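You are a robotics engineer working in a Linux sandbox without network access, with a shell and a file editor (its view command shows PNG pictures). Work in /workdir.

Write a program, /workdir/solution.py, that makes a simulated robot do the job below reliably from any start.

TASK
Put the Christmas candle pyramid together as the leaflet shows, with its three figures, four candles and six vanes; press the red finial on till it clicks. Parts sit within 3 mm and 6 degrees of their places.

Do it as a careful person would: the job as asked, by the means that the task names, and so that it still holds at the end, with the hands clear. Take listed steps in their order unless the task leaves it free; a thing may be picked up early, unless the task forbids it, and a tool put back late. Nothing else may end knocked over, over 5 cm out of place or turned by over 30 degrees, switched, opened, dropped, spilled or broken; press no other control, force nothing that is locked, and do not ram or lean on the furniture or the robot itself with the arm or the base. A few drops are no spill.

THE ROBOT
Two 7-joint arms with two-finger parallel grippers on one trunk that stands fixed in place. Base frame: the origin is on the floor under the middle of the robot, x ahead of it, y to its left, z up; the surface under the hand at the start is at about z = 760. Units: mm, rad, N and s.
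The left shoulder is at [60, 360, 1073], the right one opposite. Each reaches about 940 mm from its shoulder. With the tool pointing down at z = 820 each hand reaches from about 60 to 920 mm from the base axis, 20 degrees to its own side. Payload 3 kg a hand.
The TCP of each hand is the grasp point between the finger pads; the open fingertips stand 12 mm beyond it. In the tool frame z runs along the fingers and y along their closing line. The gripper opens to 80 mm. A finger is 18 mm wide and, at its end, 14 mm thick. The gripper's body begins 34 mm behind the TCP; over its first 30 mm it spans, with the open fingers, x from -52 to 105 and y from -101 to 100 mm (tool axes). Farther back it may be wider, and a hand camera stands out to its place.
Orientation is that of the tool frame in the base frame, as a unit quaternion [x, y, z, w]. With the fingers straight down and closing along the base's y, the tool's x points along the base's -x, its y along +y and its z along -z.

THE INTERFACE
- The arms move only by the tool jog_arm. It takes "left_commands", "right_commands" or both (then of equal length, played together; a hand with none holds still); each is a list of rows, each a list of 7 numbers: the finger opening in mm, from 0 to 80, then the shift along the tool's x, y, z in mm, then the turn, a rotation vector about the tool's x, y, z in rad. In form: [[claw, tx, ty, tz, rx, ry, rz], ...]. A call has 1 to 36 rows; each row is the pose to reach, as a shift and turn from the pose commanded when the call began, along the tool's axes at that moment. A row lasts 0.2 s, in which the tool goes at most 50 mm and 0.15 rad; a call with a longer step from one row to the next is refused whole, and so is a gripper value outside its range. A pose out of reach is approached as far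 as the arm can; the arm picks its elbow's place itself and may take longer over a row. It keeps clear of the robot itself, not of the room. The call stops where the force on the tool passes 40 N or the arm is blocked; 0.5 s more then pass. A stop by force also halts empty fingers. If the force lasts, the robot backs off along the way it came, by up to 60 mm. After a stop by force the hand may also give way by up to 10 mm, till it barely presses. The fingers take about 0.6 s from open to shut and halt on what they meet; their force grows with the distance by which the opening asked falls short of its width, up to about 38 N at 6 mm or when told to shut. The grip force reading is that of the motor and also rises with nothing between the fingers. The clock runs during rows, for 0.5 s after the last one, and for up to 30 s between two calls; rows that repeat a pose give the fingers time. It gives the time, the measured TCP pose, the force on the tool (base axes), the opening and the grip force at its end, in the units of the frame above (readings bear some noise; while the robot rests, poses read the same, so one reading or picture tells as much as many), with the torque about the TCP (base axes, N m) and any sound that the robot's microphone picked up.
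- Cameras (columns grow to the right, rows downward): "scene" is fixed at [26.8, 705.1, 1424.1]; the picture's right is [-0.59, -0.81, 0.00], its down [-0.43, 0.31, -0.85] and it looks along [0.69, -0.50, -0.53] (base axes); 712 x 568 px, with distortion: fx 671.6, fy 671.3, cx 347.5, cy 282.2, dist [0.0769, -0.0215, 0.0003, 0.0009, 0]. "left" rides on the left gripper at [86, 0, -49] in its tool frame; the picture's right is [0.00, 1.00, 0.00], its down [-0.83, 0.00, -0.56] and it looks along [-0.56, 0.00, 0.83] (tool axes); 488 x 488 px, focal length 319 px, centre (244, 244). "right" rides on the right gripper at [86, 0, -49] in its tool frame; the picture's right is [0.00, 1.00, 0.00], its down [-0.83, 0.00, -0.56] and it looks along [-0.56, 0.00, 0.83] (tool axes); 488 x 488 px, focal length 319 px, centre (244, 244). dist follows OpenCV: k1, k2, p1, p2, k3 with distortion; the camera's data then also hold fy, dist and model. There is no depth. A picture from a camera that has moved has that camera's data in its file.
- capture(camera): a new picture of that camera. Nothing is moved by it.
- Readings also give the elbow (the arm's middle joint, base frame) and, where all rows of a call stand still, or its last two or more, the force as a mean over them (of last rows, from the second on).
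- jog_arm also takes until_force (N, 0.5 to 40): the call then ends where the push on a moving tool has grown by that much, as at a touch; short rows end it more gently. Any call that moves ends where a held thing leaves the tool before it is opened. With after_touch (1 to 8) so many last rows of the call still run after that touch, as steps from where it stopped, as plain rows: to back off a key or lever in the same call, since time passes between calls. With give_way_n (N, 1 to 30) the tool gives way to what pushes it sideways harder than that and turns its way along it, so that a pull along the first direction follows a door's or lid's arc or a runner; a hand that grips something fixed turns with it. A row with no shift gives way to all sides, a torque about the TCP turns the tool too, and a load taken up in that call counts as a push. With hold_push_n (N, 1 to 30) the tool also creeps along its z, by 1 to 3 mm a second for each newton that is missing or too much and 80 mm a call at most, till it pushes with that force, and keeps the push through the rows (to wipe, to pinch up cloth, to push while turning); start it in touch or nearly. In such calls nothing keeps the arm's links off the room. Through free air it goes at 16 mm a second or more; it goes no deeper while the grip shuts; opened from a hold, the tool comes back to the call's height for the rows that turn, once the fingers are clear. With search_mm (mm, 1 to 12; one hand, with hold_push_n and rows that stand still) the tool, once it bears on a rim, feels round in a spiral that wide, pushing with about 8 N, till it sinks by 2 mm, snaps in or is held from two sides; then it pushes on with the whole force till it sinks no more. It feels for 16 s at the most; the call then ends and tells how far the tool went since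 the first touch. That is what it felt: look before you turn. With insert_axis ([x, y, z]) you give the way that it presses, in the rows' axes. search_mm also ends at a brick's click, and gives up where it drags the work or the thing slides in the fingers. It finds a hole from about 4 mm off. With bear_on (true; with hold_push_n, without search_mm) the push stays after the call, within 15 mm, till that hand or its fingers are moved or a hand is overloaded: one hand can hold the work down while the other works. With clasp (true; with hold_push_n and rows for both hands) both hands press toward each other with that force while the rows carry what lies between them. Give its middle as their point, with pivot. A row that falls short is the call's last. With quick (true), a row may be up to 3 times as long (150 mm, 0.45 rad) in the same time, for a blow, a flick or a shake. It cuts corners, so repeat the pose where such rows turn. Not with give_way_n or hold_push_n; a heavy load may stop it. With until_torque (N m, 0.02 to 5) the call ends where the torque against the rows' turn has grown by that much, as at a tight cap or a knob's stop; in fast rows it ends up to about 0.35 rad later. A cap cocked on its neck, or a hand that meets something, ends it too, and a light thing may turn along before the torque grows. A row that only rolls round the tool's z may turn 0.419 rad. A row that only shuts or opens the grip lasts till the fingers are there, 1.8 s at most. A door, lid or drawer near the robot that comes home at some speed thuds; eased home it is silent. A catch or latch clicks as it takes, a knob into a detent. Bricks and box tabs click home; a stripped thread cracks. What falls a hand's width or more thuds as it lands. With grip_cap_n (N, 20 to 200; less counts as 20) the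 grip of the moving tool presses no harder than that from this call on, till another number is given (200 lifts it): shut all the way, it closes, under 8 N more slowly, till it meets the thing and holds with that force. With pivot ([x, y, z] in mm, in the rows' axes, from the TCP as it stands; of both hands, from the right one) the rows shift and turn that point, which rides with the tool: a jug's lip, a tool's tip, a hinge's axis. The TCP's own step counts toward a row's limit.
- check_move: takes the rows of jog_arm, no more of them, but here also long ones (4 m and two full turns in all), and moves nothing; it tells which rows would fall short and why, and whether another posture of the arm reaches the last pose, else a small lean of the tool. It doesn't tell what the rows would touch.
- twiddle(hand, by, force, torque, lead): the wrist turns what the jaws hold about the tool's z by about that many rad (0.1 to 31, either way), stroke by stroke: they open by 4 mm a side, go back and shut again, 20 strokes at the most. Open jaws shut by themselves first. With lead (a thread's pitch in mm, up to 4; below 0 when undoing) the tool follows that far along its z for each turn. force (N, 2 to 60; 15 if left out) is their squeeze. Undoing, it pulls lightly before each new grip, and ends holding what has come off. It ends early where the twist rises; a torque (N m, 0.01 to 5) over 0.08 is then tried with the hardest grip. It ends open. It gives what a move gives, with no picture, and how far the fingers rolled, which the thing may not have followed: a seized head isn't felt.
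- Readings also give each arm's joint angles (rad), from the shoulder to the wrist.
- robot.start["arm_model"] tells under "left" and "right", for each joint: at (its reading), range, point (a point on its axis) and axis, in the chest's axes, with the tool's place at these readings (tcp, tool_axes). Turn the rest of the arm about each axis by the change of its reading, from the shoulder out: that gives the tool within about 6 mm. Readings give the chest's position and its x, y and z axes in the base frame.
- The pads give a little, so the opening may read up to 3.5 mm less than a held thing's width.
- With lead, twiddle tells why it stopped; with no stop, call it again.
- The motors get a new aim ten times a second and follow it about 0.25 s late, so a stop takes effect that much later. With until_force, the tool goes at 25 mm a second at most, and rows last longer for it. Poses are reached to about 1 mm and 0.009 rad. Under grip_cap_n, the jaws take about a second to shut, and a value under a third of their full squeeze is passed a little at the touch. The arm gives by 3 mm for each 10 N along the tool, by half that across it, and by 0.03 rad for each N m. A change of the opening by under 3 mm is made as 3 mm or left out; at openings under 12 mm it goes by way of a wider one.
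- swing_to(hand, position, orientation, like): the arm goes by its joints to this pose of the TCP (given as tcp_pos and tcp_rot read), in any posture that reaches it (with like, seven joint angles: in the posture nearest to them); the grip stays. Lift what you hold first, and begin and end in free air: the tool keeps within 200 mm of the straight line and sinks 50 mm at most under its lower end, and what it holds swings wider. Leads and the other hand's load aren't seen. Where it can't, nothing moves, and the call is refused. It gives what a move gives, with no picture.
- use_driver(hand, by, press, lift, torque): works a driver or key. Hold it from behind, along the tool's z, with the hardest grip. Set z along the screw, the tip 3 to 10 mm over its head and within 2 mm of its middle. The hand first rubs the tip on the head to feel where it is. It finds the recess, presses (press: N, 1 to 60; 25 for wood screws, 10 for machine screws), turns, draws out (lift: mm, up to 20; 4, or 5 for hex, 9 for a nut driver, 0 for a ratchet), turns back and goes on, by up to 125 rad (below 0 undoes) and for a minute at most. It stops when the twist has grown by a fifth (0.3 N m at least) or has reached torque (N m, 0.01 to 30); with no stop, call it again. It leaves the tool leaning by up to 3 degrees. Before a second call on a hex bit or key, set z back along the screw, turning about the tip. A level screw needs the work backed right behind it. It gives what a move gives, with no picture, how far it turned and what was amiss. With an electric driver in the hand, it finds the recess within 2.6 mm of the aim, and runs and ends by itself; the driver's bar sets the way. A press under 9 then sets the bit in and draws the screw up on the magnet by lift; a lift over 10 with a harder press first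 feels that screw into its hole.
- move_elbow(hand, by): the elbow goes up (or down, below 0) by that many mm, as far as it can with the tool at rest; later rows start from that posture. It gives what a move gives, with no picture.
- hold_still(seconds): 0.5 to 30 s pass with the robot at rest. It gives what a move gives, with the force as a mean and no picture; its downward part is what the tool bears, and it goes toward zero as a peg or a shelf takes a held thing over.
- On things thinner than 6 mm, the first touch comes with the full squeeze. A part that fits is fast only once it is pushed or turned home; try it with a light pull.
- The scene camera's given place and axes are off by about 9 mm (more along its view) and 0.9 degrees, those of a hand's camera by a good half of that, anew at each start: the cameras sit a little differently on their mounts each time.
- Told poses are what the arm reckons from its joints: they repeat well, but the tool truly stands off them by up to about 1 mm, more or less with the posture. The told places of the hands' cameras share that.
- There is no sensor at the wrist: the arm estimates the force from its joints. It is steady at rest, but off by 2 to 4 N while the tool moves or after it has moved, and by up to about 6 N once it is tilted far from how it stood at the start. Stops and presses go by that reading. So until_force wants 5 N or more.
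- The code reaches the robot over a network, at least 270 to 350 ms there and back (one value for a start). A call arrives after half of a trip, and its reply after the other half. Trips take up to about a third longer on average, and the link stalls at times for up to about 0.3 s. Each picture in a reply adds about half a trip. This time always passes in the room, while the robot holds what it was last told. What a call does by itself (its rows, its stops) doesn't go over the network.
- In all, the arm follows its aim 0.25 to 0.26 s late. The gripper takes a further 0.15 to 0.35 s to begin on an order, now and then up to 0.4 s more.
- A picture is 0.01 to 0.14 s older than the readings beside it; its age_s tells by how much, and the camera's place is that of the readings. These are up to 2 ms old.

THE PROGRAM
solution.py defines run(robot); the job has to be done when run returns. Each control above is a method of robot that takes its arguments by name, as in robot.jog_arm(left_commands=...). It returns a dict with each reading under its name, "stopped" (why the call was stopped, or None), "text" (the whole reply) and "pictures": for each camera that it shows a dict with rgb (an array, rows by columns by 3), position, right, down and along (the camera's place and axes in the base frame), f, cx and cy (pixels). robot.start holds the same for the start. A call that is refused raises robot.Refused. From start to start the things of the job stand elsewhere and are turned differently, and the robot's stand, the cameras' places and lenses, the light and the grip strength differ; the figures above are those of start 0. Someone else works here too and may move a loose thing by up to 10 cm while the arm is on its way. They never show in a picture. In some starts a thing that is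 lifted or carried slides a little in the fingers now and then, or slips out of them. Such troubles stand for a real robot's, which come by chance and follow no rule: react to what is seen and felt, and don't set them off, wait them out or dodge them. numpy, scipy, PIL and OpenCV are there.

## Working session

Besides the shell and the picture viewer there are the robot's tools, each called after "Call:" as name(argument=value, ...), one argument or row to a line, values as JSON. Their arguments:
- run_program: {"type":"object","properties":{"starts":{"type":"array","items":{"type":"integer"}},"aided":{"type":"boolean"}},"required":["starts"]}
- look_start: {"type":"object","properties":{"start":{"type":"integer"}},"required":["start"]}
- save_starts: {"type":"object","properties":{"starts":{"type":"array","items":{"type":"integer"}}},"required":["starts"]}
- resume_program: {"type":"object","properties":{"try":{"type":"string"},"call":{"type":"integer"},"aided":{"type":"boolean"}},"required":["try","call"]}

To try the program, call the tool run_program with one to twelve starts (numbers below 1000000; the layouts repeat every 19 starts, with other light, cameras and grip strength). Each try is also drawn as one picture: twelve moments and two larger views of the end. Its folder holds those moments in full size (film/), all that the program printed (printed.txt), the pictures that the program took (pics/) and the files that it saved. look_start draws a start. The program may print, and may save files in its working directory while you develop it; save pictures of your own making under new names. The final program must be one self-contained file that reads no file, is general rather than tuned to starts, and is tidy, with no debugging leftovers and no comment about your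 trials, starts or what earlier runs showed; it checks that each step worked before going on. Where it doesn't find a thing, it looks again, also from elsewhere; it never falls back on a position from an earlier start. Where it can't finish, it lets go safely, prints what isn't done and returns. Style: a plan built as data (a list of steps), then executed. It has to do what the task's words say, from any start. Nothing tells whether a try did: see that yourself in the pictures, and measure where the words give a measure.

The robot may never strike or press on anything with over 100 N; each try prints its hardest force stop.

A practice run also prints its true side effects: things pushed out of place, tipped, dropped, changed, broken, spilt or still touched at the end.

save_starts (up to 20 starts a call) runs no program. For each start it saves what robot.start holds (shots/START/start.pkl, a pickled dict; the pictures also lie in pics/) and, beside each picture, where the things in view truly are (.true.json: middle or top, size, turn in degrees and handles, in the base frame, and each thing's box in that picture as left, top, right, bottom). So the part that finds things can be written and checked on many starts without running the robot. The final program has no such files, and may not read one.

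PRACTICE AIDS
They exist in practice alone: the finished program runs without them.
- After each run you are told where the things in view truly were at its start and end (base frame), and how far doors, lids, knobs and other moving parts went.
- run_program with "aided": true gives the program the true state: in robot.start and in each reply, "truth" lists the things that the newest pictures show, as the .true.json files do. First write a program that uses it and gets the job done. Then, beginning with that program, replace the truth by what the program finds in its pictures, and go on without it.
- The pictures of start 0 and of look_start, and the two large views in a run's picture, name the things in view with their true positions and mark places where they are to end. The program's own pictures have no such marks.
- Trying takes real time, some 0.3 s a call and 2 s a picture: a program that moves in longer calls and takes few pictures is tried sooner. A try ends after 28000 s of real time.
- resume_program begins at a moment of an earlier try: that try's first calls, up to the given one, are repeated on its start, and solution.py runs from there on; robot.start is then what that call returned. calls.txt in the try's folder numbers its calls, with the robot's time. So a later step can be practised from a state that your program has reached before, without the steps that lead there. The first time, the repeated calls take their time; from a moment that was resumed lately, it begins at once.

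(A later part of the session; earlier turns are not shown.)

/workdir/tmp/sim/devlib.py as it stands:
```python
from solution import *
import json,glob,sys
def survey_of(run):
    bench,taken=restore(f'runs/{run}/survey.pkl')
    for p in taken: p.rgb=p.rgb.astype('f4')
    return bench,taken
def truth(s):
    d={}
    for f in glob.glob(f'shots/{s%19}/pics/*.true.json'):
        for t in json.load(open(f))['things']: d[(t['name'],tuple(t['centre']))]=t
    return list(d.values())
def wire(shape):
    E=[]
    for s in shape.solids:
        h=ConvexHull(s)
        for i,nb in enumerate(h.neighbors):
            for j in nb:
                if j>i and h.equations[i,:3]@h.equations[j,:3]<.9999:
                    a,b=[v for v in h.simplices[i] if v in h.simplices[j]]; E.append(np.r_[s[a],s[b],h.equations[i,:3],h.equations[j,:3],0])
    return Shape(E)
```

View /workdir/tmp/a.png

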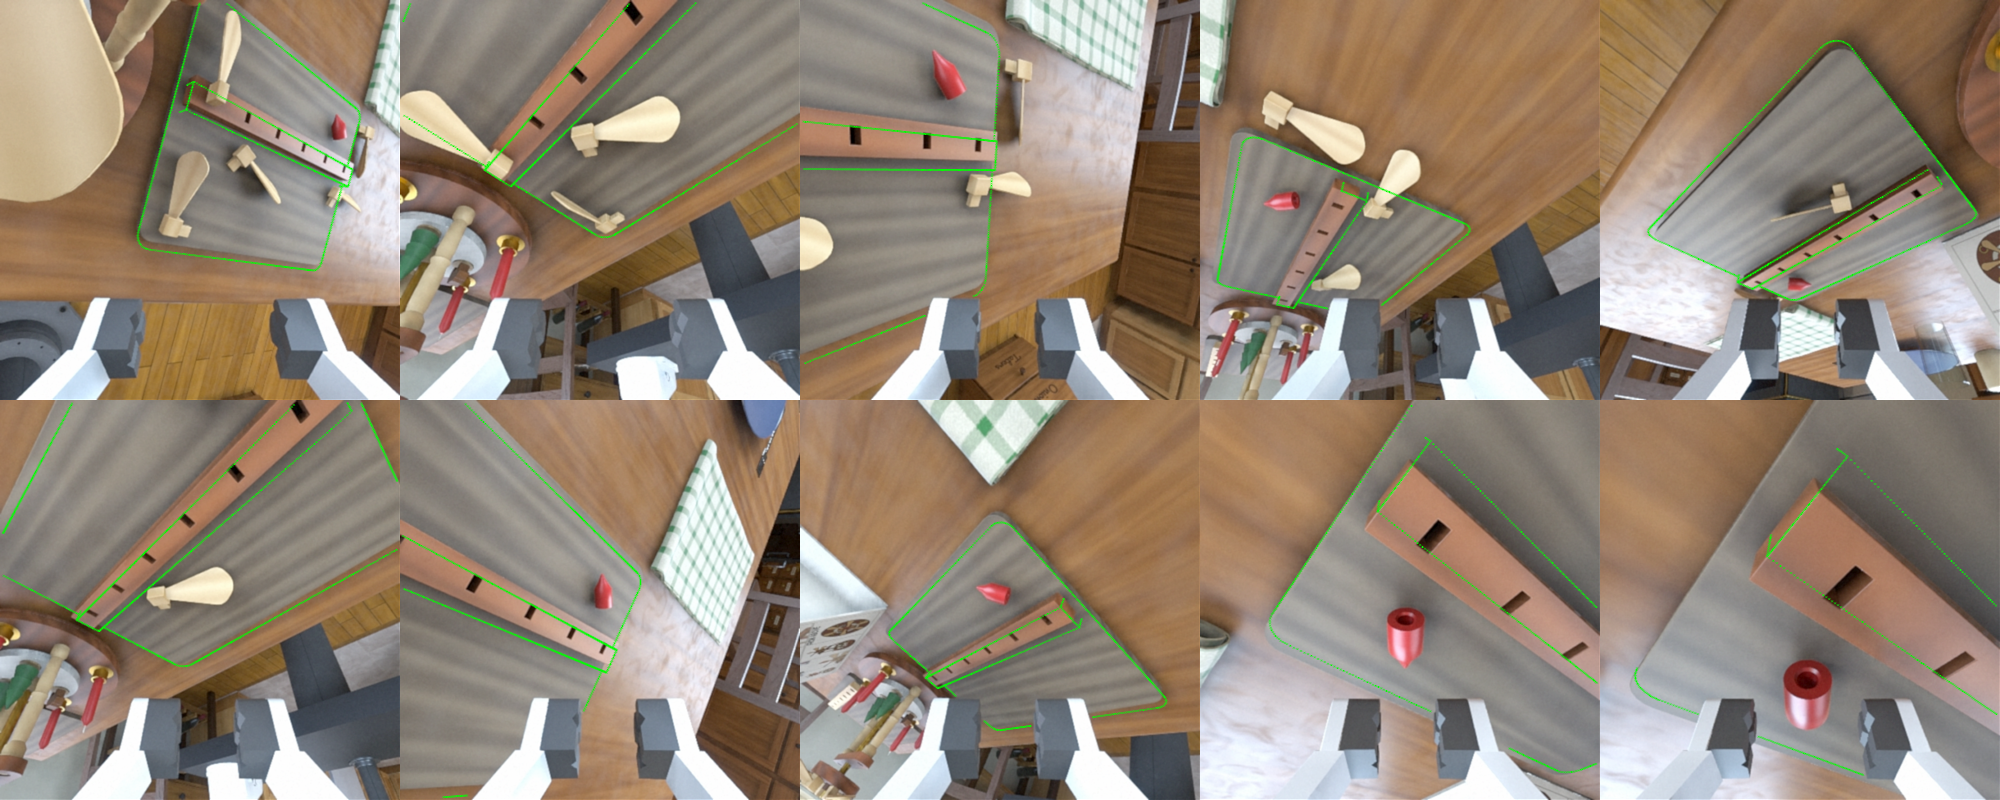

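```bash
cd /workdir; wc -l src/*; cat build.sh; cat dev.json; cat src/d_find.py; cat src/g_survey.py
```

```text
   207 src/a_geom.py
   165 src/b_fit.py
    37 src/base0.py
   196 src/c_parts.py
   215 src/d_find.py
    23 src/e1.py
    46 src/e2.py
   233 src/e_arm.py
   273 src/f_room.py
   164 src/g_survey.py
   423 src/h_plan.py
   288 src/i_work.py
   283 src/j_job.py
    38 src/kin.py
   195 src/z_dev.py
  2786 total
#!/bin/bash
# usage: build.sh [final]
cd /workdir
cat src/a_geom.py src/b_fit.py src/c_parts.py src/d_find.py src/e_arm.py src/f_room.py $(ls src/g_*.py src/h_*.py src/i_*.py src/j_*.py 2>/dev/null) > eng.py
if [ "$1" = final ]; then cp eng.py solution.py; else (cat eng.py src/z_dev.py; echo "CFG = $(cat dev.json)") > solution.py; fi
{}
# ---------------------------------------------------------------- finding things

SHADES = [  # the colour; log(red / green), log(blue / green) and log(green); their spreads
    ('table', (0.38, -0.42, 4.35), (0.04, 0.08, 0.25)), ('table', (0.31, -0.27, 4.55), (0.04, 0.07, 0.2)),
    ('table', (0.22, -0.13, 4.8), (0.05, 0.07, 0.2)),
    ('grey', (0.07, -0.06, 4.45), (0.045, 0.045, 0.35)), ('white', (-0.04, 0.04, 5.2), (0.04, 0.04, 0.3)),
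    ('brown', (0.48, -0.34, 3.95), (0.06, 0.08, 0.3)), ('brown', (0.41, -0.24, 4.35), (0.05, 0.05, 0.22)),
    ('brown', (0.33, -0.14, 4.47), (0.05, 0.05, 0.2)),
    ('pale', (0.21, -0.35, 4.5), (0.045, 0.06, 0.3)), ('pale', (0.16, -0.27, 5.0), (0.04, 0.05, 0.22)),
    ('pale', (0.12, -0.19, 5.27), (0.04, 0.05, 0.16)),
    ('brass', (0.30, -1.0, 4.3), (0.10, 0.28, 0.45)), ('dark', (0.50, -0.35, 2.5), (0.30, 0.30, 0.5)),
    ('red', (1.15, -0.05, 3.65), (0.32, 0.12, 0.5)), ('green', (-0.60, -0.40, 4.45), (0.18, 0.12, 0.5))]
CELL = 2.0
FACING = turn('z', -90)
SURE, LIKELY, DOUBTFUL = 0.7, 0.55, 0.35
ANY_HEIGHT = (0, 10, 18, 25, 33)


def log_colours(rgb):
    logs = np.log(rgb + 4)
    return np.stack([logs[..., 0] - logs[..., 1], logs[..., 2] - logs[..., 1], logs[..., 1]], -1)


@functools.lru_cache(maxsize=48)
def colour_maps(picture):
    """For each colour, how likely each pixel has it (0 to 255). Dark is what is darker than all round it."""
    features = log_colours(picture.rgb) - np.float32(picture.cast)
    odds = np.stack([-0.5 * (((features - np.float32(mean)) / np.float32(spread)) ** 2).sum(-1)
                     - np.float32(np.log(np.prod(spread))) for _, mean, spread in SHADES])
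    odds = np.exp(odds - odds.max(0))
    odds *= 255 / odds.sum(0)
    names = np.array([name for name, _, _ in SHADES])
    maps = {name: odds[names == name].sum(0) for name in set(names)}
    sunk = cv2.morphologyEx(np.log(picture.rgb[..., 0] + 8), cv2.MORPH_BLACKHAT, np.ones((27, 27), np.uint8))
    maps['dark'] = np.clip((sunk - 0.25) / 0.4, 0, 1) * 255
    return {name: layer.astype(np.uint8) for name, layer in maps.items()}


def outline_mask(picture, things):
    """Where the things, each a shape and its chain, show in the picture."""
    mask = np.zeros(picture.rgb.shape[:2], np.uint8)
    for shape, chain in things:
        view = inv(picture.pose) @ chained(chain)
        for solid in shape.solids:
            seen = apply(view, solid)
            if seen[:, 2].max() > 20:
                pixels = np.clip(picture.pixels(np.c_[seen[:, :2], np.maximum(seen[:, 2], 5)]), -2e4, 2e4)
                cv2.fillConvexPoly(mask, cv2.convexHull(np.round(pixels).astype(np.int32)), 1)
    return cv2.dilate(mask, np.ones((3, 3), np.uint8))


class Evidence:
    """What several pictures say of the colour at points in space, leaving out what known things account for."""

    def __init__(self, pictures, known, low, high):
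        self.known, self.low, self.maps, self.layers = known, np.array(low, float), {}, {}
        self.size = np.ceil((np.array(high) - low) / CELL).astype(int)
        spots = np.dstack(np.meshgrid(*[self.low[k] + CELL * np.arange(self.size[k]) for k in (0, 1)], TABLE + 10))
        weights = {}
        for picture in pictures:
            seen = apply(inv(picture.pose), spots)
            weights[picture] = np.float32((seen[..., 2] > 30) * np.minimum(1, 330 / np.linalg.norm(seen, axis=-1)) ** 4)
            weights[picture][~picture.inside(picture.pixels(seen), -150)] = 0
        self.weights = {picture: weight for picture, weight in weights.items() if (weight > 0.3).mean() > 0.02}

    def told(self, picture, colours):
        """The picture's odds for the colours, and where it has a say."""
        if (picture, colours) not in self.maps:
            alike = [(thing.shape, thing.chain) for thing in self.known if thing.kind.colours & set(colours.split())]
            clear = 1 - outline_mask(picture, picture.hands + alike)
            self.maps[picture, colours] = np.dstack([sum(map(colour_maps(picture).get, colours.split())) * clear, 255 * clear])
        return self.maps[picture, colours]

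    def layer(self, colours, level):
        """The evidence for the colours over a level plane."""
        if (colours, level) not in self.layers:
            total = np.zeros((*self.size[::-1], 2), np.float32)
            for picture, weight in self.weights.items():
                plane = inv(picture.pose)[:3] @ [[CELL, 0, self.low[0]], [0, CELL, self.low[1]],
                                                 [0, 0, TABLE + 3.0 * level], [0, 0, 1]]
                lens = np.array([[picture.focal, 0, picture.centre[0]], [0, picture.focal, picture.centre[1]], [0, 0, 1]])
                total += weight[..., None] * cv2.warpPerspective(self.told(picture, colours), lens @ plane, tuple(self.size),
                                                                 flags=cv2.INTER_LINEAR | cv2.WARP_INVERSE_MAP)
            self.layers[colours, level] = (total[..., 0] + 5) / (total[..., 1] + 25)
        return self.layers[colours, level]

    def at(self, colours, spots, offset):
        """The evidence at a point's offset from each of the spots, which are (x, y)."""
        cells = np.clip(np.round((spots + offset[:2] - self.low) / CELL).astype(int), 0, self.size - 1)
        return self.layer(colours, round((offset[2] - TABLE) / 3))[cells[:, 1], cells[:, 0]]

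    def score(self, groups, pose, spots):
        """How well the groups of points agree with the pictures, with the pose moved to each of the spots."""
        means = [np.mean([self.at(colours, spots, point) for point in apply(pose, points)], axis=0)
                 for colours, points in groups]
        return np.mean(means[:-1], axis=0) - 0.7 * means[-1]


@functools.lru_cache(maxsize=None)
def template(kind, which):
    """A kind's marks for one of its tumbles, and last the points round it that should differ in colour."""
    rest, (colours, inner) = kind.tumbles[which], kind.marks[-1]
    if kind.border:
        return kind.marks + [(colours, np.array(kind.border, float))]
    inner, skin = apply(rest, inner), cKDTree(apply(rest, kind.shape.skin(max(2, kind.shape._prepare().radius / 40)))[:, :2])
    outer = []
    for point, way in itertools.product(inner, circle(1, 4)):
        steps = point[:2] + np.arange(2, 24)[:, None] * way
        outside = steps[skin.query(steps)[0] > 4.5]
        outer += [np.r_[step, point[2]] for step in outside[:1]]
    outer = np.array(outer or [inner.mean(0) + (2 * kind.shape.radius, 0, 0)])
    return kind.marks + [(colours, apply(inv(rest), outer[::len(outer) // 24 + 1]))]


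def apart(kind, a, b):
    """How far two poses of a kind are from being the same, in mm at its corners."""
    corners = kind.shape._prepare().corners[::len(kind.shape.corners) // 12 + 1]
    moved = np.einsum('sij,pj->spi', (b @ np.array(kind.likenesses))[:, :3], np.c_[corners, np.ones(len(corners))])
    return np.linalg.norm(moved - apply(a, corners), axis=2).max(1).min()


def proposals(kind, evidence, fallen, most):
    """The poses at which the colours suit the kind best, at most so many for each of its rests.

    What has fallen may lean in any way, and lie on other things."""
    found, rests = [], kind.tumbles if fallen else kind.rests
    for which, height in itertools.product(range(len(rests)), ANY_HEIGHT if fallen else kind.heights):
        groups, rest = template(kind, which), shift(0, 0, TABLE + height) @ rests[which]
        anchor = apply(rest, groups[0][1][0])
        rest = shift(*-anchor[:2]) @ rest
        layer = evidence.layer(groups[0][0], round((anchor[2] - TABLE) / 3))
        usual = which < len(kind.rests)
        stride = 1 + int(np.sqrt((layer > 0.25).sum() / (8000 if usual else 1500)))
        spots = evidence.low + CELL * stride * np.argwhere(layer[::stride, ::stride] > 0.25)[:, ::-1]
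        if not len(spots):
            continue
        repeats = sum(spin[2, 2] > 0 for spin in kind.likenesses) if rest[2, 2] > 0.99 else 1
        step = min(15.0, (180 if usual else 500) / kind.shape.radius + 1)
        for yaw in np.arange(0, 360 / repeats - 1e-6, step):
            scores = evidence.score(groups, turn('z', yaw) @ rest, spots)
            for _ in range(8 if usual else 3):
                best = scores.argmax()
                if scores[best] < 0.25:
                    break
                found.append((scores[best], which, shift(*spots[best]) @ turn('z', yaw) @ rest))
                scores[np.linalg.norm(spots - spots[best], axis=1) < 14] = 0
    chosen = []
    for _, which, pose in sorted(found, key=lambda item: -item[0]):
        middle, usual = apply(pose, kind.shape.middle), which < len(kind.rests)
        alike = [(spot, other) for rest, spot, other in chosen if rest == which]
        rivals = [other for spot, other in alike if np.linalg.norm(spot - middle) < 30]
        if (len(rivals) < (8 if kind is TURNTABLE else 4) and len(alike) < most and (usual or len(chosen) < 250)
                and all(apart(kind, pose, other) > 8 for other in rivals)):
            chosen.append((which, middle, pose))
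    return [(which, pose) for which, _, pose in chosen]


def match(shape, chain, pictures, reaches=(6, 5, 4, 3, 2, 1.5), most=120):
    """Fits the free guesses of a shape's chain to the pictures that show it best; gives the share that matches."""
    counts = [len(visible_edges(picture, shape, chain, 1000)[0]) for picture in pictures]
    best = [pictures[k] for k in np.argsort(counts)[::-1][:5] if counts[k] > 8]
    shares, counts = fit([(picture, shape, chain) for picture in best], reaches, most)
    return (shares @ counts) / (counts.sum() + 10)


def grounded(kind, pose):
    """Takes out the error in height of a thing that rests on the table or a mat; what isn't a part lies level too."""
    if not kind.grips:
        return shift(*pose[:2, 3], TABLE + kind.heights[0]) @ turn('z', yaw_of(pose)) @ kind.rests[0]
    lowest = apply(pose, kind.shape.corners)[:, 2].min() - TABLE
    error = min((lowest - height for height in kind.heights if height != 5), key=abs)
    return shift(0, 0, -error) @ pose if abs(error) < 3.5 else pose


def settle(kind, pose, pictures, level=True):
    """Fits a thing first as resting about as it is given, then as free to lean; gives its pose and the share that matches."""
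    middle = shift(*apply(pose, kind.shape.middle))
    chain = [Guess(middle, (8, 8, 2, 3, 3, 12) if level else (6, 12)), Guess(inv(middle) @ pose)]
    share = match(kind.shape, chain, pictures, (7, 6, 5, 4))
    if share > 0.08:
        chain[0].trust((4, 8) if kind.grips else (4, 4, 1, 0.3, 0.3, 3))
        share = match(kind.shape, chain, pictures, (4, 3, 2, 1.5))
    return grounded(kind, chained(chain)), share


def overlap(a, b):
    return np.linalg.norm(a.middle - b.middle) < min(30, a.shape.radius)


def oddity(thing, known):
    """How much speaks against a thing: that it is sunk into known ones, floats, or is only a picture on the leaflet."""
    points = apply(thing.pose, thing.shape.skin(max(3, thing.shape.radius / 10)))
    gaps = np.array([other.shape.gap(apply(inv(other.pose), points), 6) for other in known] + [points[:, 2] - TABLE + 0.5])
    printed = thing.kind.grips and any(other.kind is LEAFLET and gap.min() < 1 for other, gap in zip(known, gaps))
    return 1.5 * max(0.0, (gaps < -1.5).any(0).mean() - 0.2) + 0.35 * bool(printed or gaps.min() > 5)


def candidates(kind, pictures, known, low, high, count=1, fallen=False):
    """The likeliest new things of a kind between two corners (x, y), best first, each with its score."""
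    margin = 2 * kind.shape.radius
    evidence = Evidence(pictures, [thing for thing in known if not (fallen and thing.kind is BASE)],
                        np.subtract(low, margin), np.add(high, margin))
    found = []
    for which, pose in proposals(kind, evidence, fallen, 6 + 2 * count):
        pose, share = settle(kind, pose, pictures, which < len(kind.rests))
        thing = Thing(kind, min((pose @ spin for spin in kind.likenesses), key=lambda pose: angle_between(pose, FACING)))
        thing.score = (share + 0.5 * evidence.score(template(kind, which), pose, np.zeros((1, 2)))[0]
                       - oddity(thing, known) - 0.05 * (which >= len(kind.rests)))
        if (thing.middle[:2] > low).all() and (thing.middle[:2] < high).all():
            found.append(thing)
    chosen = []
    for thing in sorted(found, key=lambda thing: -thing.score):
        if not any(overlap(thing, other) for other in chosen + [other for other in known if other.kind is kind]):
            chosen.append(thing)
    return chosen


# ---------------------------------------------------------------- calibrating the cameras and surveying the table

NEAR, FAR = 535, 1030
LEFT_KIT = [(TURNTABLE, 1), (CANDLE, 4), (PILLAR, 2), (SPINDLE, 1), (SPRUCE, 2), (BEAR, 1)]
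LEFT_SPOTS = [(620, 100, 0), (650, 260, 0), (650, 420, 0), (760, 460, 0), (850, 400, 90), (850, 380, 90), (850, 250, 40)]
RIGHT_SPOTS = [(620, -100, 0), (650, -260, 0), (650, -420, 0), (760, -470, 0), (880, -400, 0), (880, -230, 0),
               (760, -300, 0), (760, -200, 0)]
WHOLE_HALF = [(x, y, TABLE) for x, y in ((630, -60), (630, -280), (630, -500), (850, -500), (850, -300), (850, -120))]
RIGHT_KIT = [(HUB, 1), (BEAM, 1), (VANE, 6), (FINIAL, 1)]


def own_pads(pictures):
    return [(picture, PAD, chain) for picture in pictures for shape, chain in picture.hands
            if shape is FINGER and chain[0] is picture.chain[0]]


def calibrate_on_pads(arm, pictures):
    """Finds the camera's place on the hand, and its colour cast, from the open fingers in its pictures."""
    offsets = np.mgrid[-15:15.1:0.8, -15:15.1:0.8, -27:27.1:1.5].reshape(3, -1).T.astype(np.float32)
    arm.mount.pose, scores = CAMERA, 0
    for picture, shape, chain in own_pads(pictures):
        points, _, normals = visible_edges(picture, shape, chain, 60)
        slopes = np.dstack(np.gradient(np.log(cv2.GaussianBlur(picture.rgb.mean(2), (0, 0), 1.0) + 30))[::-1])
        seen = apply(inv(picture.pose) @ chained(chain), points).astype(np.float32)
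        found = [picture.sample(picture.pixels(seen - part[:, None]), slopes) for part in np.array_split(offsets, 4)]
        scores = scores + np.minimum(np.abs((np.vstack(found) * normals).sum(-1)), 0.1).mean(1)
    arm.mount.pose = CAMERA @ shift(*offsets[scores.argmax()])
    shanks = [apply(pose, (x, 7, z)) for pose in finger_poses(arm.width) for x in (-5, -2, 2, 5) for z in (-10, -12)]
    colours = np.vstack([picture.sample(picture.project(apply(chained(picture.chain[:-1]), shanks))[None])[0]
                         for picture in pictures])
    arm.cast[:2] = np.median(log_colours(colours), axis=0)[:2] - (-0.065, 0.075)


def calibrate_on_base(arm, base, pictures, slack):
    """Refines the camera's place and axes so that all its views of the base agree; gives the share that matches."""
    for count in range(1, len(pictures) + 1):
        arm.mount.trust((1.5, 0.7))
        arm.bias.trust((1.5, 0.01))
        base.play.trust(slack)
        for picture in pictures:
            picture.chain[0].trust((0.4, 0.03))
        shares, _ = fit([(picture, base.shape, base.chain) for picture in pictures[:count]] + own_pads(pictures[:2]),
                        (10, 8, 6, 4, 3, 2, 1.5))
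    for guess in [arm.mount, arm.bias, base.play] + [picture.chain[0] for picture in pictures]:
        guess.trust(None)
    spots = apply(base.pose, ring_of(24, 35, 0, 18) + ring_of(24, 60, 0, 18))
    wood = np.median([log_colours(picture.sample(picture.project(spots)[None])) for picture in pictures], axis=(0, 1, 2))
    arm.cast += (wood - (0.415, -0.22, 4.38) - arm.cast) * (0.5, 0.5, 0.8)
    return shares[:len(pictures)].min()


def square_round(middle, half):
    return np.add(middle, at_height(rectangle(2 * half, 2 * half), 0))


def take_in(bench, pictures, things):
    """Adds things to the bench, and to what the pictures show."""
    bench.things += things
    for picture in pictures:
        picture.covers = picture.covers + [(thing.shape, thing.chain) for thing in things]


def find_base(bench):
    """Finds the base and calibrates both cameras on it; gives the pictures that this took."""
    left, right = bench.arms
    pictures = []
    for arm in (right, left):
        first = bench.look(arm)
        bench.park(arm)
        calibrate_on_pads(arm, [first, bench.look(arm)])
    for y in (50, 300, -150):
        pictures += bench.look_round(left, square_round((780, y, TABLE), 100), 450, 1)
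        for base in candidates(BASE, pictures, [], (NEAR, -600), (FAR, 600))[:1]:
            if base.score > 0.3:
                views = bench.look_round(left, square_round(base.middle, 80), 280, 4)
                if calibrate_on_base(left, base, views, (10, 10, 0.05, 0.01, 0.01, 5)) > 0.4:
                    bench.park(left)
                    more = bench.look_round(right, square_round(base.middle, 80), 280, 4)
                    if calibrate_on_base(right, base, more, (0.5, 0.5, 0.05, 0.01, 0.01, 0.1)) < 0.4:
                        raise Trouble('the right camera could not be calibrated')
                    base.put(None, base.pose, slack=(0.2, 0.2, 0.02, 0.01, 0.01, 0.05))
                    take_in(bench, pictures + views + more, [base])
                    return pictures + views + more
    raise Trouble('the base was not found')


def look_closer(bench, point, half=40, span=200, count=2, but=()):
    """Pictures of a place, by the arm that is nearer to it if that one can get there."""
    arms = sorted(bench.arms, key=lambda arm: (bool(arm.held), np.linalg.norm(point - SHOULDER * mirror(arm.side)[:3])))
    for arm in arms:
        with contextlib.suppress(Trouble):
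            return bench.look_round(arm, square_round(point, half), span, count, but)
    return []


def sweep(bench, pictures, arm, spots):
    """Looks at each of the spots, from where it has not been seen yet."""
    for spot in spots:
        with contextlib.suppress(Trouble):
            earlier = [picture.pose for picture in pictures if picture.shows(spot, 450)]
            bench.watch(arm, square_round(spot, 80), 300, earlier[-4:], elevation=55 - (spot[2] - TABLE) / 4)
            pictures.append(bench.look(arm))
    bench.park(arm)


def seek(bench, pictures, kind, count, low, high, fallen=False):
    """Adds so many things of a kind between two corners to the bench.

    It looks closer at what is doubtful, and all over the table again for what is missing."""
    found, inspected, sweeps = [], [np.zeros(3)], 0
    while len(found) < count:
        things = candidates(kind, pictures, bench.things, low, high, count - len(found), fallen)
        bar = max([SURE] + [thing.score + 0.05 for thing in things[count - len(found):]])
        fresh = [thing for thing in things if np.linalg.norm(inspected - thing.middle, axis=1).min() > 30]
        sure = [thing for thing in things[:count - len(found)] if thing.score > (bar if thing in fresh else LIKELY)]
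        doubtful = [thing for thing in fresh if thing.score > DOUBTFUL][:2]
        take_in(bench, pictures, sure)
        found += sure
        if sure:
            continue
        if doubtful and len(inspected) < 5 * (sweeps + 1):
            for thing in doubtful:
                pictures += look_closer(bench, thing.middle, thing.shape.radius, max(200, 2 * thing.shape.radius))
                inspected.append(thing.middle)
        elif sweeps < 2:
            low, high, sweeps = np.minimum(low, (NEAR, -650)), np.maximum(high, (FAR, 750)), sweeps + 1
            for arm in bench.arms:
                sweep(bench, pictures, arm, np.array(WHOLE_HALF) * mirror(arm.side)[:3])
        else:
            raise Trouble(f'a {kind.name} was not found')
    return found


def seek_tray(bench, pictures, rack, offset, low, high):
    """Adds a mat to the bench, and the rack that stands on it so far from its middle."""
    (mat,) = seek(bench, pictures, MAT, 1, low, high)
    pose, share = max((settle(rack, mat.pose @ spin @ shift(offset, 0, 10), pictures) for spin in MAT.spins),
                      key=lambda found: found[1])
    if share > 0.2:
        take_in(bench, pictures, [Thing(rack, pose)])
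    else:
        seek(bench, pictures, rack, 1, low, high)


def take_stock(bench, pictures):
    y = bench.all_of(BASE)[0].middle[1]
    seek(bench, pictures, LEAFLET, 1, (850, y - 300), (1200, y + 300))
    for tray, kit, corners in (((VANE_RACK, 22), RIGHT_KIT, ((NEAR, y - 600), (FAR, y + 150))),
                               ((PIN_RACK, 98), LEFT_KIT, ((NEAR, y - 100), (FAR, y + 600)))):
        seek_tray(bench, pictures, *tray, *corners)
        for kind, count in kit:
            seek(bench, pictures, kind, count, *corners)


def survey(bench):
    """Finds all the parts and what holds them."""
    pictures = find_base(bench)
    for arm, spots in zip(bench.arms[::-1], (RIGHT_SPOTS, LEFT_SPOTS)):
        sweep(bench, pictures, arm, np.add(spots, (0, bench.all_of(BASE)[0].middle[1], TABLE)))
    take_stock(bench, pictures)
    bench.fixed.remove(UNSEEN)
    colour_maps.cache_clear()
```

```bash
cd /workdir; cat tmp/sv.py; cat lp.py; cat ed.py; cat py; ls
```

```text
from lp import *
import solution as S
def setup(run,c1,kinds):
    bench=restore(f'runs/{run}/ck00.pkl')[0]; allt=list(bench.things)
    bench.things=[t for t in allt if t.kind in kinds][:len(kinds)]
    P=load(run,bench,7,c1); return bench,P,allt
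def show(kind,P,bench,low,high,count=1):
    margin=2*kind.shape.radius; ev=Evidence(P,bench.things,np.subtract(low,margin),np.add(high,margin))
    for which,pose in proposals(kind,ev,False,6+2*count):
        s0=ev.score(template(kind,which),pose,np.zeros((1,2)))[0]
        p2,share=settle(kind,pose,P,True); t=Thing(kind,p2)
        print('  prop',np.round(pose[:3,3]),round(yaw_of(pose)),'%.2f'%s0,'->',np.round(p2[:3,3]),round(yaw_of(p2)),round(tilt_of(p2)),'share %.2f col %.2f odd %.2f'%(share,ev.score(template(kind,which),p2,np.zeros((1,2)))[0],oddity(t,bench.things)))
if __name__=='__main__':
    bench,P,allt=setup('037_start109',69,(BASE,LEAFLET)); y=120
    print([(t.kind.name,pp(t.pose)) for t in allt if t.kind is MAT])
    show(MAT,P,bench,(NEAR,y-600),(FAR,y+150))
    bench,P,allt=setup('037_start102',71,(BASE,LEAFLET,MAT,VANE_RACK))
    print([(t.kind.name,pp(t.pose)) for t in allt if t.kind is HUB])
    show(HUB,P,bench,(NEAR,y-600),(FAR,y+150))
"""rebuild Pictures of a run from its files"""
from devlib import *
import sys; sys.path.insert(0,'tmp')
from pc import pics
import re
def widths(run):
    w={'l':[(0,80.)],'r':[(0,80.)]}
    for l in open(f'runs/{run}/log.txt'):
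        m=re.match(r'\s*(\d+)\s+\d+s\s+([lr]) (swing|jog).* w ([\d.]+)',l)
        if m: w[m[2]].append((int(m[1]),float(m[4])))
    return w
def load(run,bench,c0,c1):
    P=pics(run); W=widths(run); out=[]
    for c in sorted(P):
        if c0<=c<=c1:
            f=P[c]; d=json.load(open(f[:-3]+'json')); d['rgb']=cv2.imread(f)[...,::-1]
            arm=bench.arms['right' in f]
            cam=pose_of(Rotation.from_matrix(np.c_[d['right'],d['down'],d['along']]).as_matrix(),d['position'])
            told=cam@inv(CAMERA@shift(0,0,np.mean(arm.offsets[:8])))
            ch=[Guess(told),arm.bias]
            p=Picture(d,ch+[arm.mount],cast=arm.cast); p.call=c
            w=[x for k,x in W[arm.side[0]] if k<=c][-1]
            p.hands=[(FINGER,ch+[Guess(q)]) for q in finger_poses(w)]+[(PALM,ch)]
            p.covers=[(t.shape,t.chain) for t in bench.things]
            out.append(p)
    return out
def sub(p,a,b):
    s=open('src/'+p).read(); assert s.count(a)==1,(p,a,s.count(a)); open('src/'+p,'w').write(s.replace(a,b))
def between(p,a,b,new):
    s=open('src/'+p).read(); i=s.index(a); j=s.index(b,i) if b else len(s); open('src/'+p,'w').write(s[:i]+new+s[j:])
#!/bin/bash
cd /workdir; PYTHONPATH=/workdir:$PYTHONPATH timeout ${T:-500} python "$@"
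ba.py
build.sh
c1.py
c2.py
c3.py
c4.py
c5.py
c6.py
c7.py
cal_t.py
cal_t2.py
dev.json
devlib.py
dv.py
dv2.py
ed.py
eng.py
f1.py
f2.py
f3.py
f4.py
f5.py
fin1.py
lens_t.py
lp.py
m1.py
m2.py
m3.py
m4.py
p1.py
p2.py
p3.py
p4.py
p5.py
pics
pk.py
py
runs
shots
solution.py
src
start0
t1.py
t2.py
t3.py
tmp
tools_montage.py
v1.py
v2.py
```

```bash
cd /workdir; cat src/i_work.py
```

```text
# ---------------------------------------------------------------- picking up, handing over and putting in

IN_HAND = (1.5, 0.3, 1.5, 1.5, 3, 1.5)
SEATED = (0.5, 0.5, 0.5, 0.5, 0.5, 3)
GLIMPSED = 0.42
BACKLASH = 1.3


def agreement(pictures, things):
    """The share of the things' edges that the pictures bear out; inner edges that don't show count for little."""
    found, sought = 0.0, 10.0
    for picture, shape, chain in sightings_of(pictures, things):
        _, pixels, normals = visible_edges(picture, shape, chain)
        if len(pixels):
            offset, clear = edge_offsets(picture, pixels, normals, 1.5)
            matched = clear * np.exp(-(offset / 1.1) ** 2)
            inner = picture.sample([pixels + 4 * normals, pixels - 4 * normals], outline_mask(picture, [(shape, chain)])).all(0)
            found, sought = found + matched.sum(), sought + np.where(inner, 0.3 + 0.7 * matched, 1).sum()
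    return found / sought


def sightings_of(pictures, things):
    return [(picture, shape, chain) for picture in pictures for shape, chain in picture.covers
            if any(chain[-1] is thing.rest for thing in things)]


def refit(pictures, things, arms=(), loosely=1.0, reach=3):
    """Corrects the poses of the things, and of the arms, by the pictures.

    Tells how well the first thing agrees with them, along with those of the others that sit on it."""
    free = [thing.play.trust(np.multiply(thing.slack, loosely if thing is things[0] else 1)) for thing in things]
    free += [arm.chain[0].trust((0.6, 0.1)) for arm in arms]
    fit(sightings_of(pictures, things), [each for each in (10, 8, 6, 4, 3, 2, 1.5, 1.5) if each <= reach])
    for guess in free:
        guess.trust(None)
    return agreement(pictures, [thing for thing in things if things[0] in (thing, thing.parent)])


def track(pictures, things, arms=(), nudges=()):
    """Refits the first of the things, which may have moved a little, e.g. by one of the nudges; else it is lost."""
    guesses, same = [thing.play for thing in things] + [arm.chain[0] for arm in arms], np.eye(4)
    before, start, results = [guess.pose for guess in guesses], things[0].pose, []
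    for loosely, reach, nudge in [(1, 3, same), (1, 6, same), (3, 10, same)] + [(2, 10, nudge) for nudge in nudges]:
        for guess, pose in zip(guesses, [before[0] @ nudge] + before[1:]):
            guess.pose = pose
        share = refit(pictures, things, arms, loosely, reach)
        share -= min(0.05, 0.03 * (nudge is not same) + apart(things[0].kind, start, things[0].pose) / 200)
        results.append((share, [guess.pose for guess in guesses]))
        if len(results) > 1 and max(result[0] for result in results) > 0.7:
            break
    share, poses = max(results, key=lambda result: result[0])
    for guess, pose in zip(guesses, poses if share > things[0].plainness else before):
        guess.pose = pose
    if share <= things[0].plainness:
        raise Lost(things[0])


SLIDES = [shift(x, 0, z) @ turn('y', angle) for x, z, angle in (
    (6, 0, 0), (-6, 0, 0), (0, 0, 12), (0, 0, -12), (0, 6, 0), (0, -6, 0), (0, 12, 0), (0, 0, 25), (0, 0, -25))]
TWISTS = [turn('z', angle) for angle in (8, -8, 16, -16, 25, -25)]


@contextlib.contextmanager
def trying(*holds):
    """If something goes wrong with these holds, others are preferred from then on."""
    try:
        yield
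    except Trouble:
        holds[0].thing.misses += holds
        raise


def make_room(bench, hold):
    """Parks the other arm if it is in the way of a hold."""
    other = bench.other(hold.arm)
    if not Space(hold.bodies()).lets_pass(other.side, other.joints, other.width, bench.load(other)):
        bench.park(other)


def close_in(bench, hold, offset, helpers=()):
    """Brings the open hand from the gate round the thing, steering by pictures, and shuts it."""
    arm, thing, grip = hold.arm, hold.thing, hold.grip
    if arm.opening > hold.opening + 8:
        bench.clear_off(arm)
        arm.go(opening=hold.opening)
    bench.travel(arm, *hold.gate)
    pictures, away = [bench.look(helper) for helper in helpers], unit(hold.gate[0][:3, 3] - hold.tool[:3, 3])
    for back in (22, 0):
        pictures.append(bench.look(arm))
        track(pictures, [thing], [arm] if helpers else [])
        tool = thing.pose @ offset
        if distance(tool, hold.tool) > 7 or angle_between(tool, hold.tool) > 10:
            arm.line((hold.gate[0], 10))
            raise Trouble(f'the {thing.kind.name} lies otherwise than planned for')
        arm.go((shift(*back * away) @ tool, 9 if back else 5), opening=hold.opening, **{} if back else {'until_force': 10})
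    short = distance(arm.pose, tool)
    if short < 4:
        arm.go(opening=0.0)
    if short >= 4 or not max(0.7, grip.width - 4.5) < arm.width < grip.span + 3:
        width = arm.width
        let_go(hold)
        raise Trouble(f'the fingers stopped {short:.0f} mm short and {width:.0f} mm wide at the {thing.kind.name}')
    arm.held = thing
    thing.put(arm, arm.pose @ inv(grip.settled), arm.pose, IN_HAND)


def check_hold(bench, arm, nudges=()):
    track([bench.look(arm)], [arm.held], nudges=list(nudges) + SLIDES)


def pick(bench, hold):
    arm = hold.arm
    make_room(bench, hold)
    close_in(bench, hold, inv(hold.thing.pose) @ hold.tool)
    arm.line((shift(*hold.above[:3, 3] - hold.tool[:3, 3]) @ arm.pose, 4), (hold.outlet[0], 12))
    check_hold(bench, arm, [inv(hold.grip.pose) @ hold.grip.settled])


def let_go(hold):
    """Opens the hand and draws it back to the gate."""
    arm, away = hold.arm, hold.gate[0][:3, 3] - hold.tool[:3, 3]
    arm.held = None
    arm.line((shift(*12 * unit(away)) @ arm.pose, 5), (shift(*away) @ arm.pose, 12), opening=hold.opening)


def hand_over(bench, give, take):
    offset = inv(give.pose) @ take.tool
    make_room(bench, give)
    bench.travel(give.arm, give.tool, give.joints)
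    close_in(bench, take, offset, [give.arm])
    let_go(give)
    check_hold(bench, take.arm)


def misfit(thing, seat):
    """How far a thing is from a seat, in mm and degrees, and the spin of it that fits best."""
    spin = min(thing.kind.spins, key=lambda spin: angle_between(thing.pose, seat @ spin))
    if thing.kind.round:
        spin = spin @ turn('z', yaw_of(inv(seat @ spin) @ thing.pose))
    return distance(thing.pose, seat @ spin), angle_between(thing.pose, seat @ spin), spin


def shortfall(thing, seat):
    """How far a thing is from home; it can't sink into its seat or shift much there, so its height counts most."""
    gap, _, spin = misfit(thing, seat)
    return max(thing.middle[2] - apply(seat @ spin, thing.shape.middle)[2], gap / 2)


def seat_in(thing, host, seat, exactly=False):
    """From now on the thing rides on its host."""
    thing.put(host, seat if exactly else thing.pose @ inv(misfit(thing, seat)[2]), seat, SEATED)


def push_till_click(arm):
    """Pushes straight down, harder and harder, but no farther than a snap goes."""
    start = arm.pose
    for depth in (9, 13, 18, 24, 32):
        if arm.clicked or arm.go((shift(0, 0, -depth) @ start, 1.0), yields=50, until_force=30) or distance(start, arm.pose) > 6:
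            break
    arm.go((arm.pose, 3), yields=50)


def press_home(arm):
    """Presses the held finial on; if it slides in the fingers instead, they take it by its cone. Tells whether it clicked."""
    finial, pose = arm.held, arm.held.pose
    push_till_click(arm)
    if not arm.clicked:
        arm.held = None
        arm.go((pose_of(arm.pose[:3, :3], apply(pose, (0, 0, 34))), 3), opening=arm.width + 7)
        arm.go(opening=0.0)
        finial.put(arm, pose, arm.pose, IN_HAND)
        push_till_click(arm)
        arm.held = finial
    return arm.clicked


def place(bench, hold, step, host):
    """Lines the held thing up over its seat while the other camera watches, lowers it in and lets go.

    If it doesn't go in, that camera adds a view from another side to its earlier one."""
    arm, thing, watcher, (base,) = hold.arm, hold.thing, bench.other(hold.arm), bench.all_of(BASE)
    goal, lags, earlier = inv(host.pose) @ hold.pose, [], []
    seat = min(step.seats, key=lambda seat: np.linalg.norm(apply(seat, thing.shape.middle) - apply(goal, thing.shape.middle)))
    mouth = apply(host.pose @ seat, (0, 0, step.mouth))
    beside = [other for other in bench.things if other is not host and other.parent and other.parent not in bench.arms
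              and (other.kind in step.guides or other.shape.gap(apply(inv(other.pose), [mouth]))[0] < 15)]

    def pose_at(height, guide=None):
        pose = host.pose @ shift(0, 0, height) @ goal
        if guide:
            axis = bench.all_of(guide)[0].pose
            pose[:3, 3] = apply(axis, (0, 0, (pose[2, 3] - axis[2, 3]) / axis[2, 2]))
        return pose

    def tool_at(height, guide=None):
        return pose_at(height, guide) @ inv(thing.pose) @ arm.pose

    def measure():
        pictures = [bench.look(arm), bench.look(watcher)]
        track(pictures + earlier, [thing, host] + beside, [watcher] if earlier else bench.arms, SLIDES)
        return pictures

    def watch():
        skin = apply(shift(0, 0, step.depth + HOVER) @ hold.pose, thing.shape.skin(12))
        points = np.vstack([square_round(mouth, 8), square_round(mouth, 4), skin[np.linspace(0, len(skin) - 1, 8).astype(int)]])
        cameras = [hold.tool @ CAMERA] + [picture.pose for picture in earlier] * 2
        bench.watch(watcher, points, 150, cameras, hold.bodies(), [thing, host], 30)

    def line_up(height, guide=None, *lead):
        for _ in range(5):
            arm.line(*lead, (shift(1, 1, 4) @ tool_at(height, guide), 5), (tool_at(height + 1.5, guide), 2),
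                     (tool_at(height, guide), 2), until_force=10)
            measure()
            lags.append(to_vector(inv(arm.told) @ arm.aim))
            arm.lag, lead = arm.told @ from_vector(np.mean(lags, axis=0)) @ inv(arm.told), []
            entry = apply(inv(goal) @ seat, (0, 0, step.mouth - step.depth - HOVER))
            off = apply(thing.pose, entry) - apply(pose_at(height, guide), entry)
            if np.linalg.norm(off[:2]) < step.within and abs(off[2]) < 1 and misfit(thing, host.pose @ seat)[1] < 0.8:
                return

    make_room(bench, hold)
    bench.travel(arm, *hold.outlet)
    watch()
    if agreement(measure(), [base]) < GLIMPSED and host is base:
        raise Lost(base)
    for guide, height in step.guides.items():
        line_up(height + HOVER, guide, (tool_at(step.rise, guide), 9))
        arm.go((tool_at(height - 6, guide), 1.5), until_force=7)
    arm.clicked = False
    for again in range(step.tries):
        if again:
            earlier += measure()[1:]
            with contextlib.suppress(Trouble):
                watch()
        line_up(step.depth + HOVER)
        earlier.clear()
        arm.go((tool_at(max(step.depth - 3, 0)), 1.5), (tool_at(min(step.depth, 3) / 2), 4), (tool_at(-1.0), 1.2),
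               until_force=7)
        measure()
        short = shortfall(thing, host.pose @ seat)
        if short <= step.short + step.snap and (not step.snap or press_home(arm)):
            break
        arm.line((shift(0, 0, 1 + max(step.depth + HOVER - short, 0)) @ arm.pose, 3), until_force=14)
    else:
        arm.line((tool_at(step.rise + 3), 4), (hold.outlet[0], 12))
        raise Trouble(f'the {thing.kind.name} stopped {short:.1f} mm short')
    seat_in(thing, host, host.pose @ seat, bool(step.snap))
    let_go(hold)
    measure()


def put_down(bench, hold):
    """Lays the held thing on the table."""
    arm, thing = hold.arm, hold.thing
    make_room(bench, hold)
    bench.travel(arm, *hold.outlet)
    check_hold(bench, arm)
    tool = hold.pose @ inv(thing.pose) @ arm.pose
    arm.line((shift(0, 0, HOVER + 2) @ tool, 8))
    arm.go((shift(0, 0, -1) @ tool, 1.2), until_force=6)
    thing.put(None, thing.pose)
    let_go(hold)
    track([bench.look(arm)], [thing])


def riders_of(bench, host):
    return [thing for thing in bench.things if thing.parent is host]


def turn_by(bench, host, degrees):
    """Turns the turntable or the hub about the spindle, by a thing that sits in it."""
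    degrees += BACKLASH * np.sign(degrees)
    hold, arc = choose_crank(bench, host, degrees)
    arm, rider = hold.arm, hold.thing
    seated = (host, rider.play, rider.rest, rider.slack)
    with trying(hold):
        make_room(bench, hold)
        make_room(bench, arc[-1])
        close_in(bench, hold, inv(rider.pose) @ hold.tool)
        rider.parent, rider.play, rider.rest, rider.slack = seated
        arm.held, start, tool = None, host.pose, arm.pose
        arm.go(*[(start @ turn('z', angle) @ inv(start) @ tool, 6) for angle in np.linspace(0, degrees, len(arc))[1:]],
               until_force=12)
        host.put(host.parent, start @ turn('z', yaw_of(arm.pose @ inv(tool))), start, host.slack)
        let_go(arc[-1])
        track([bench.look(arm)], [host] + riders_of(bench, host), [arm], TWISTS)
```

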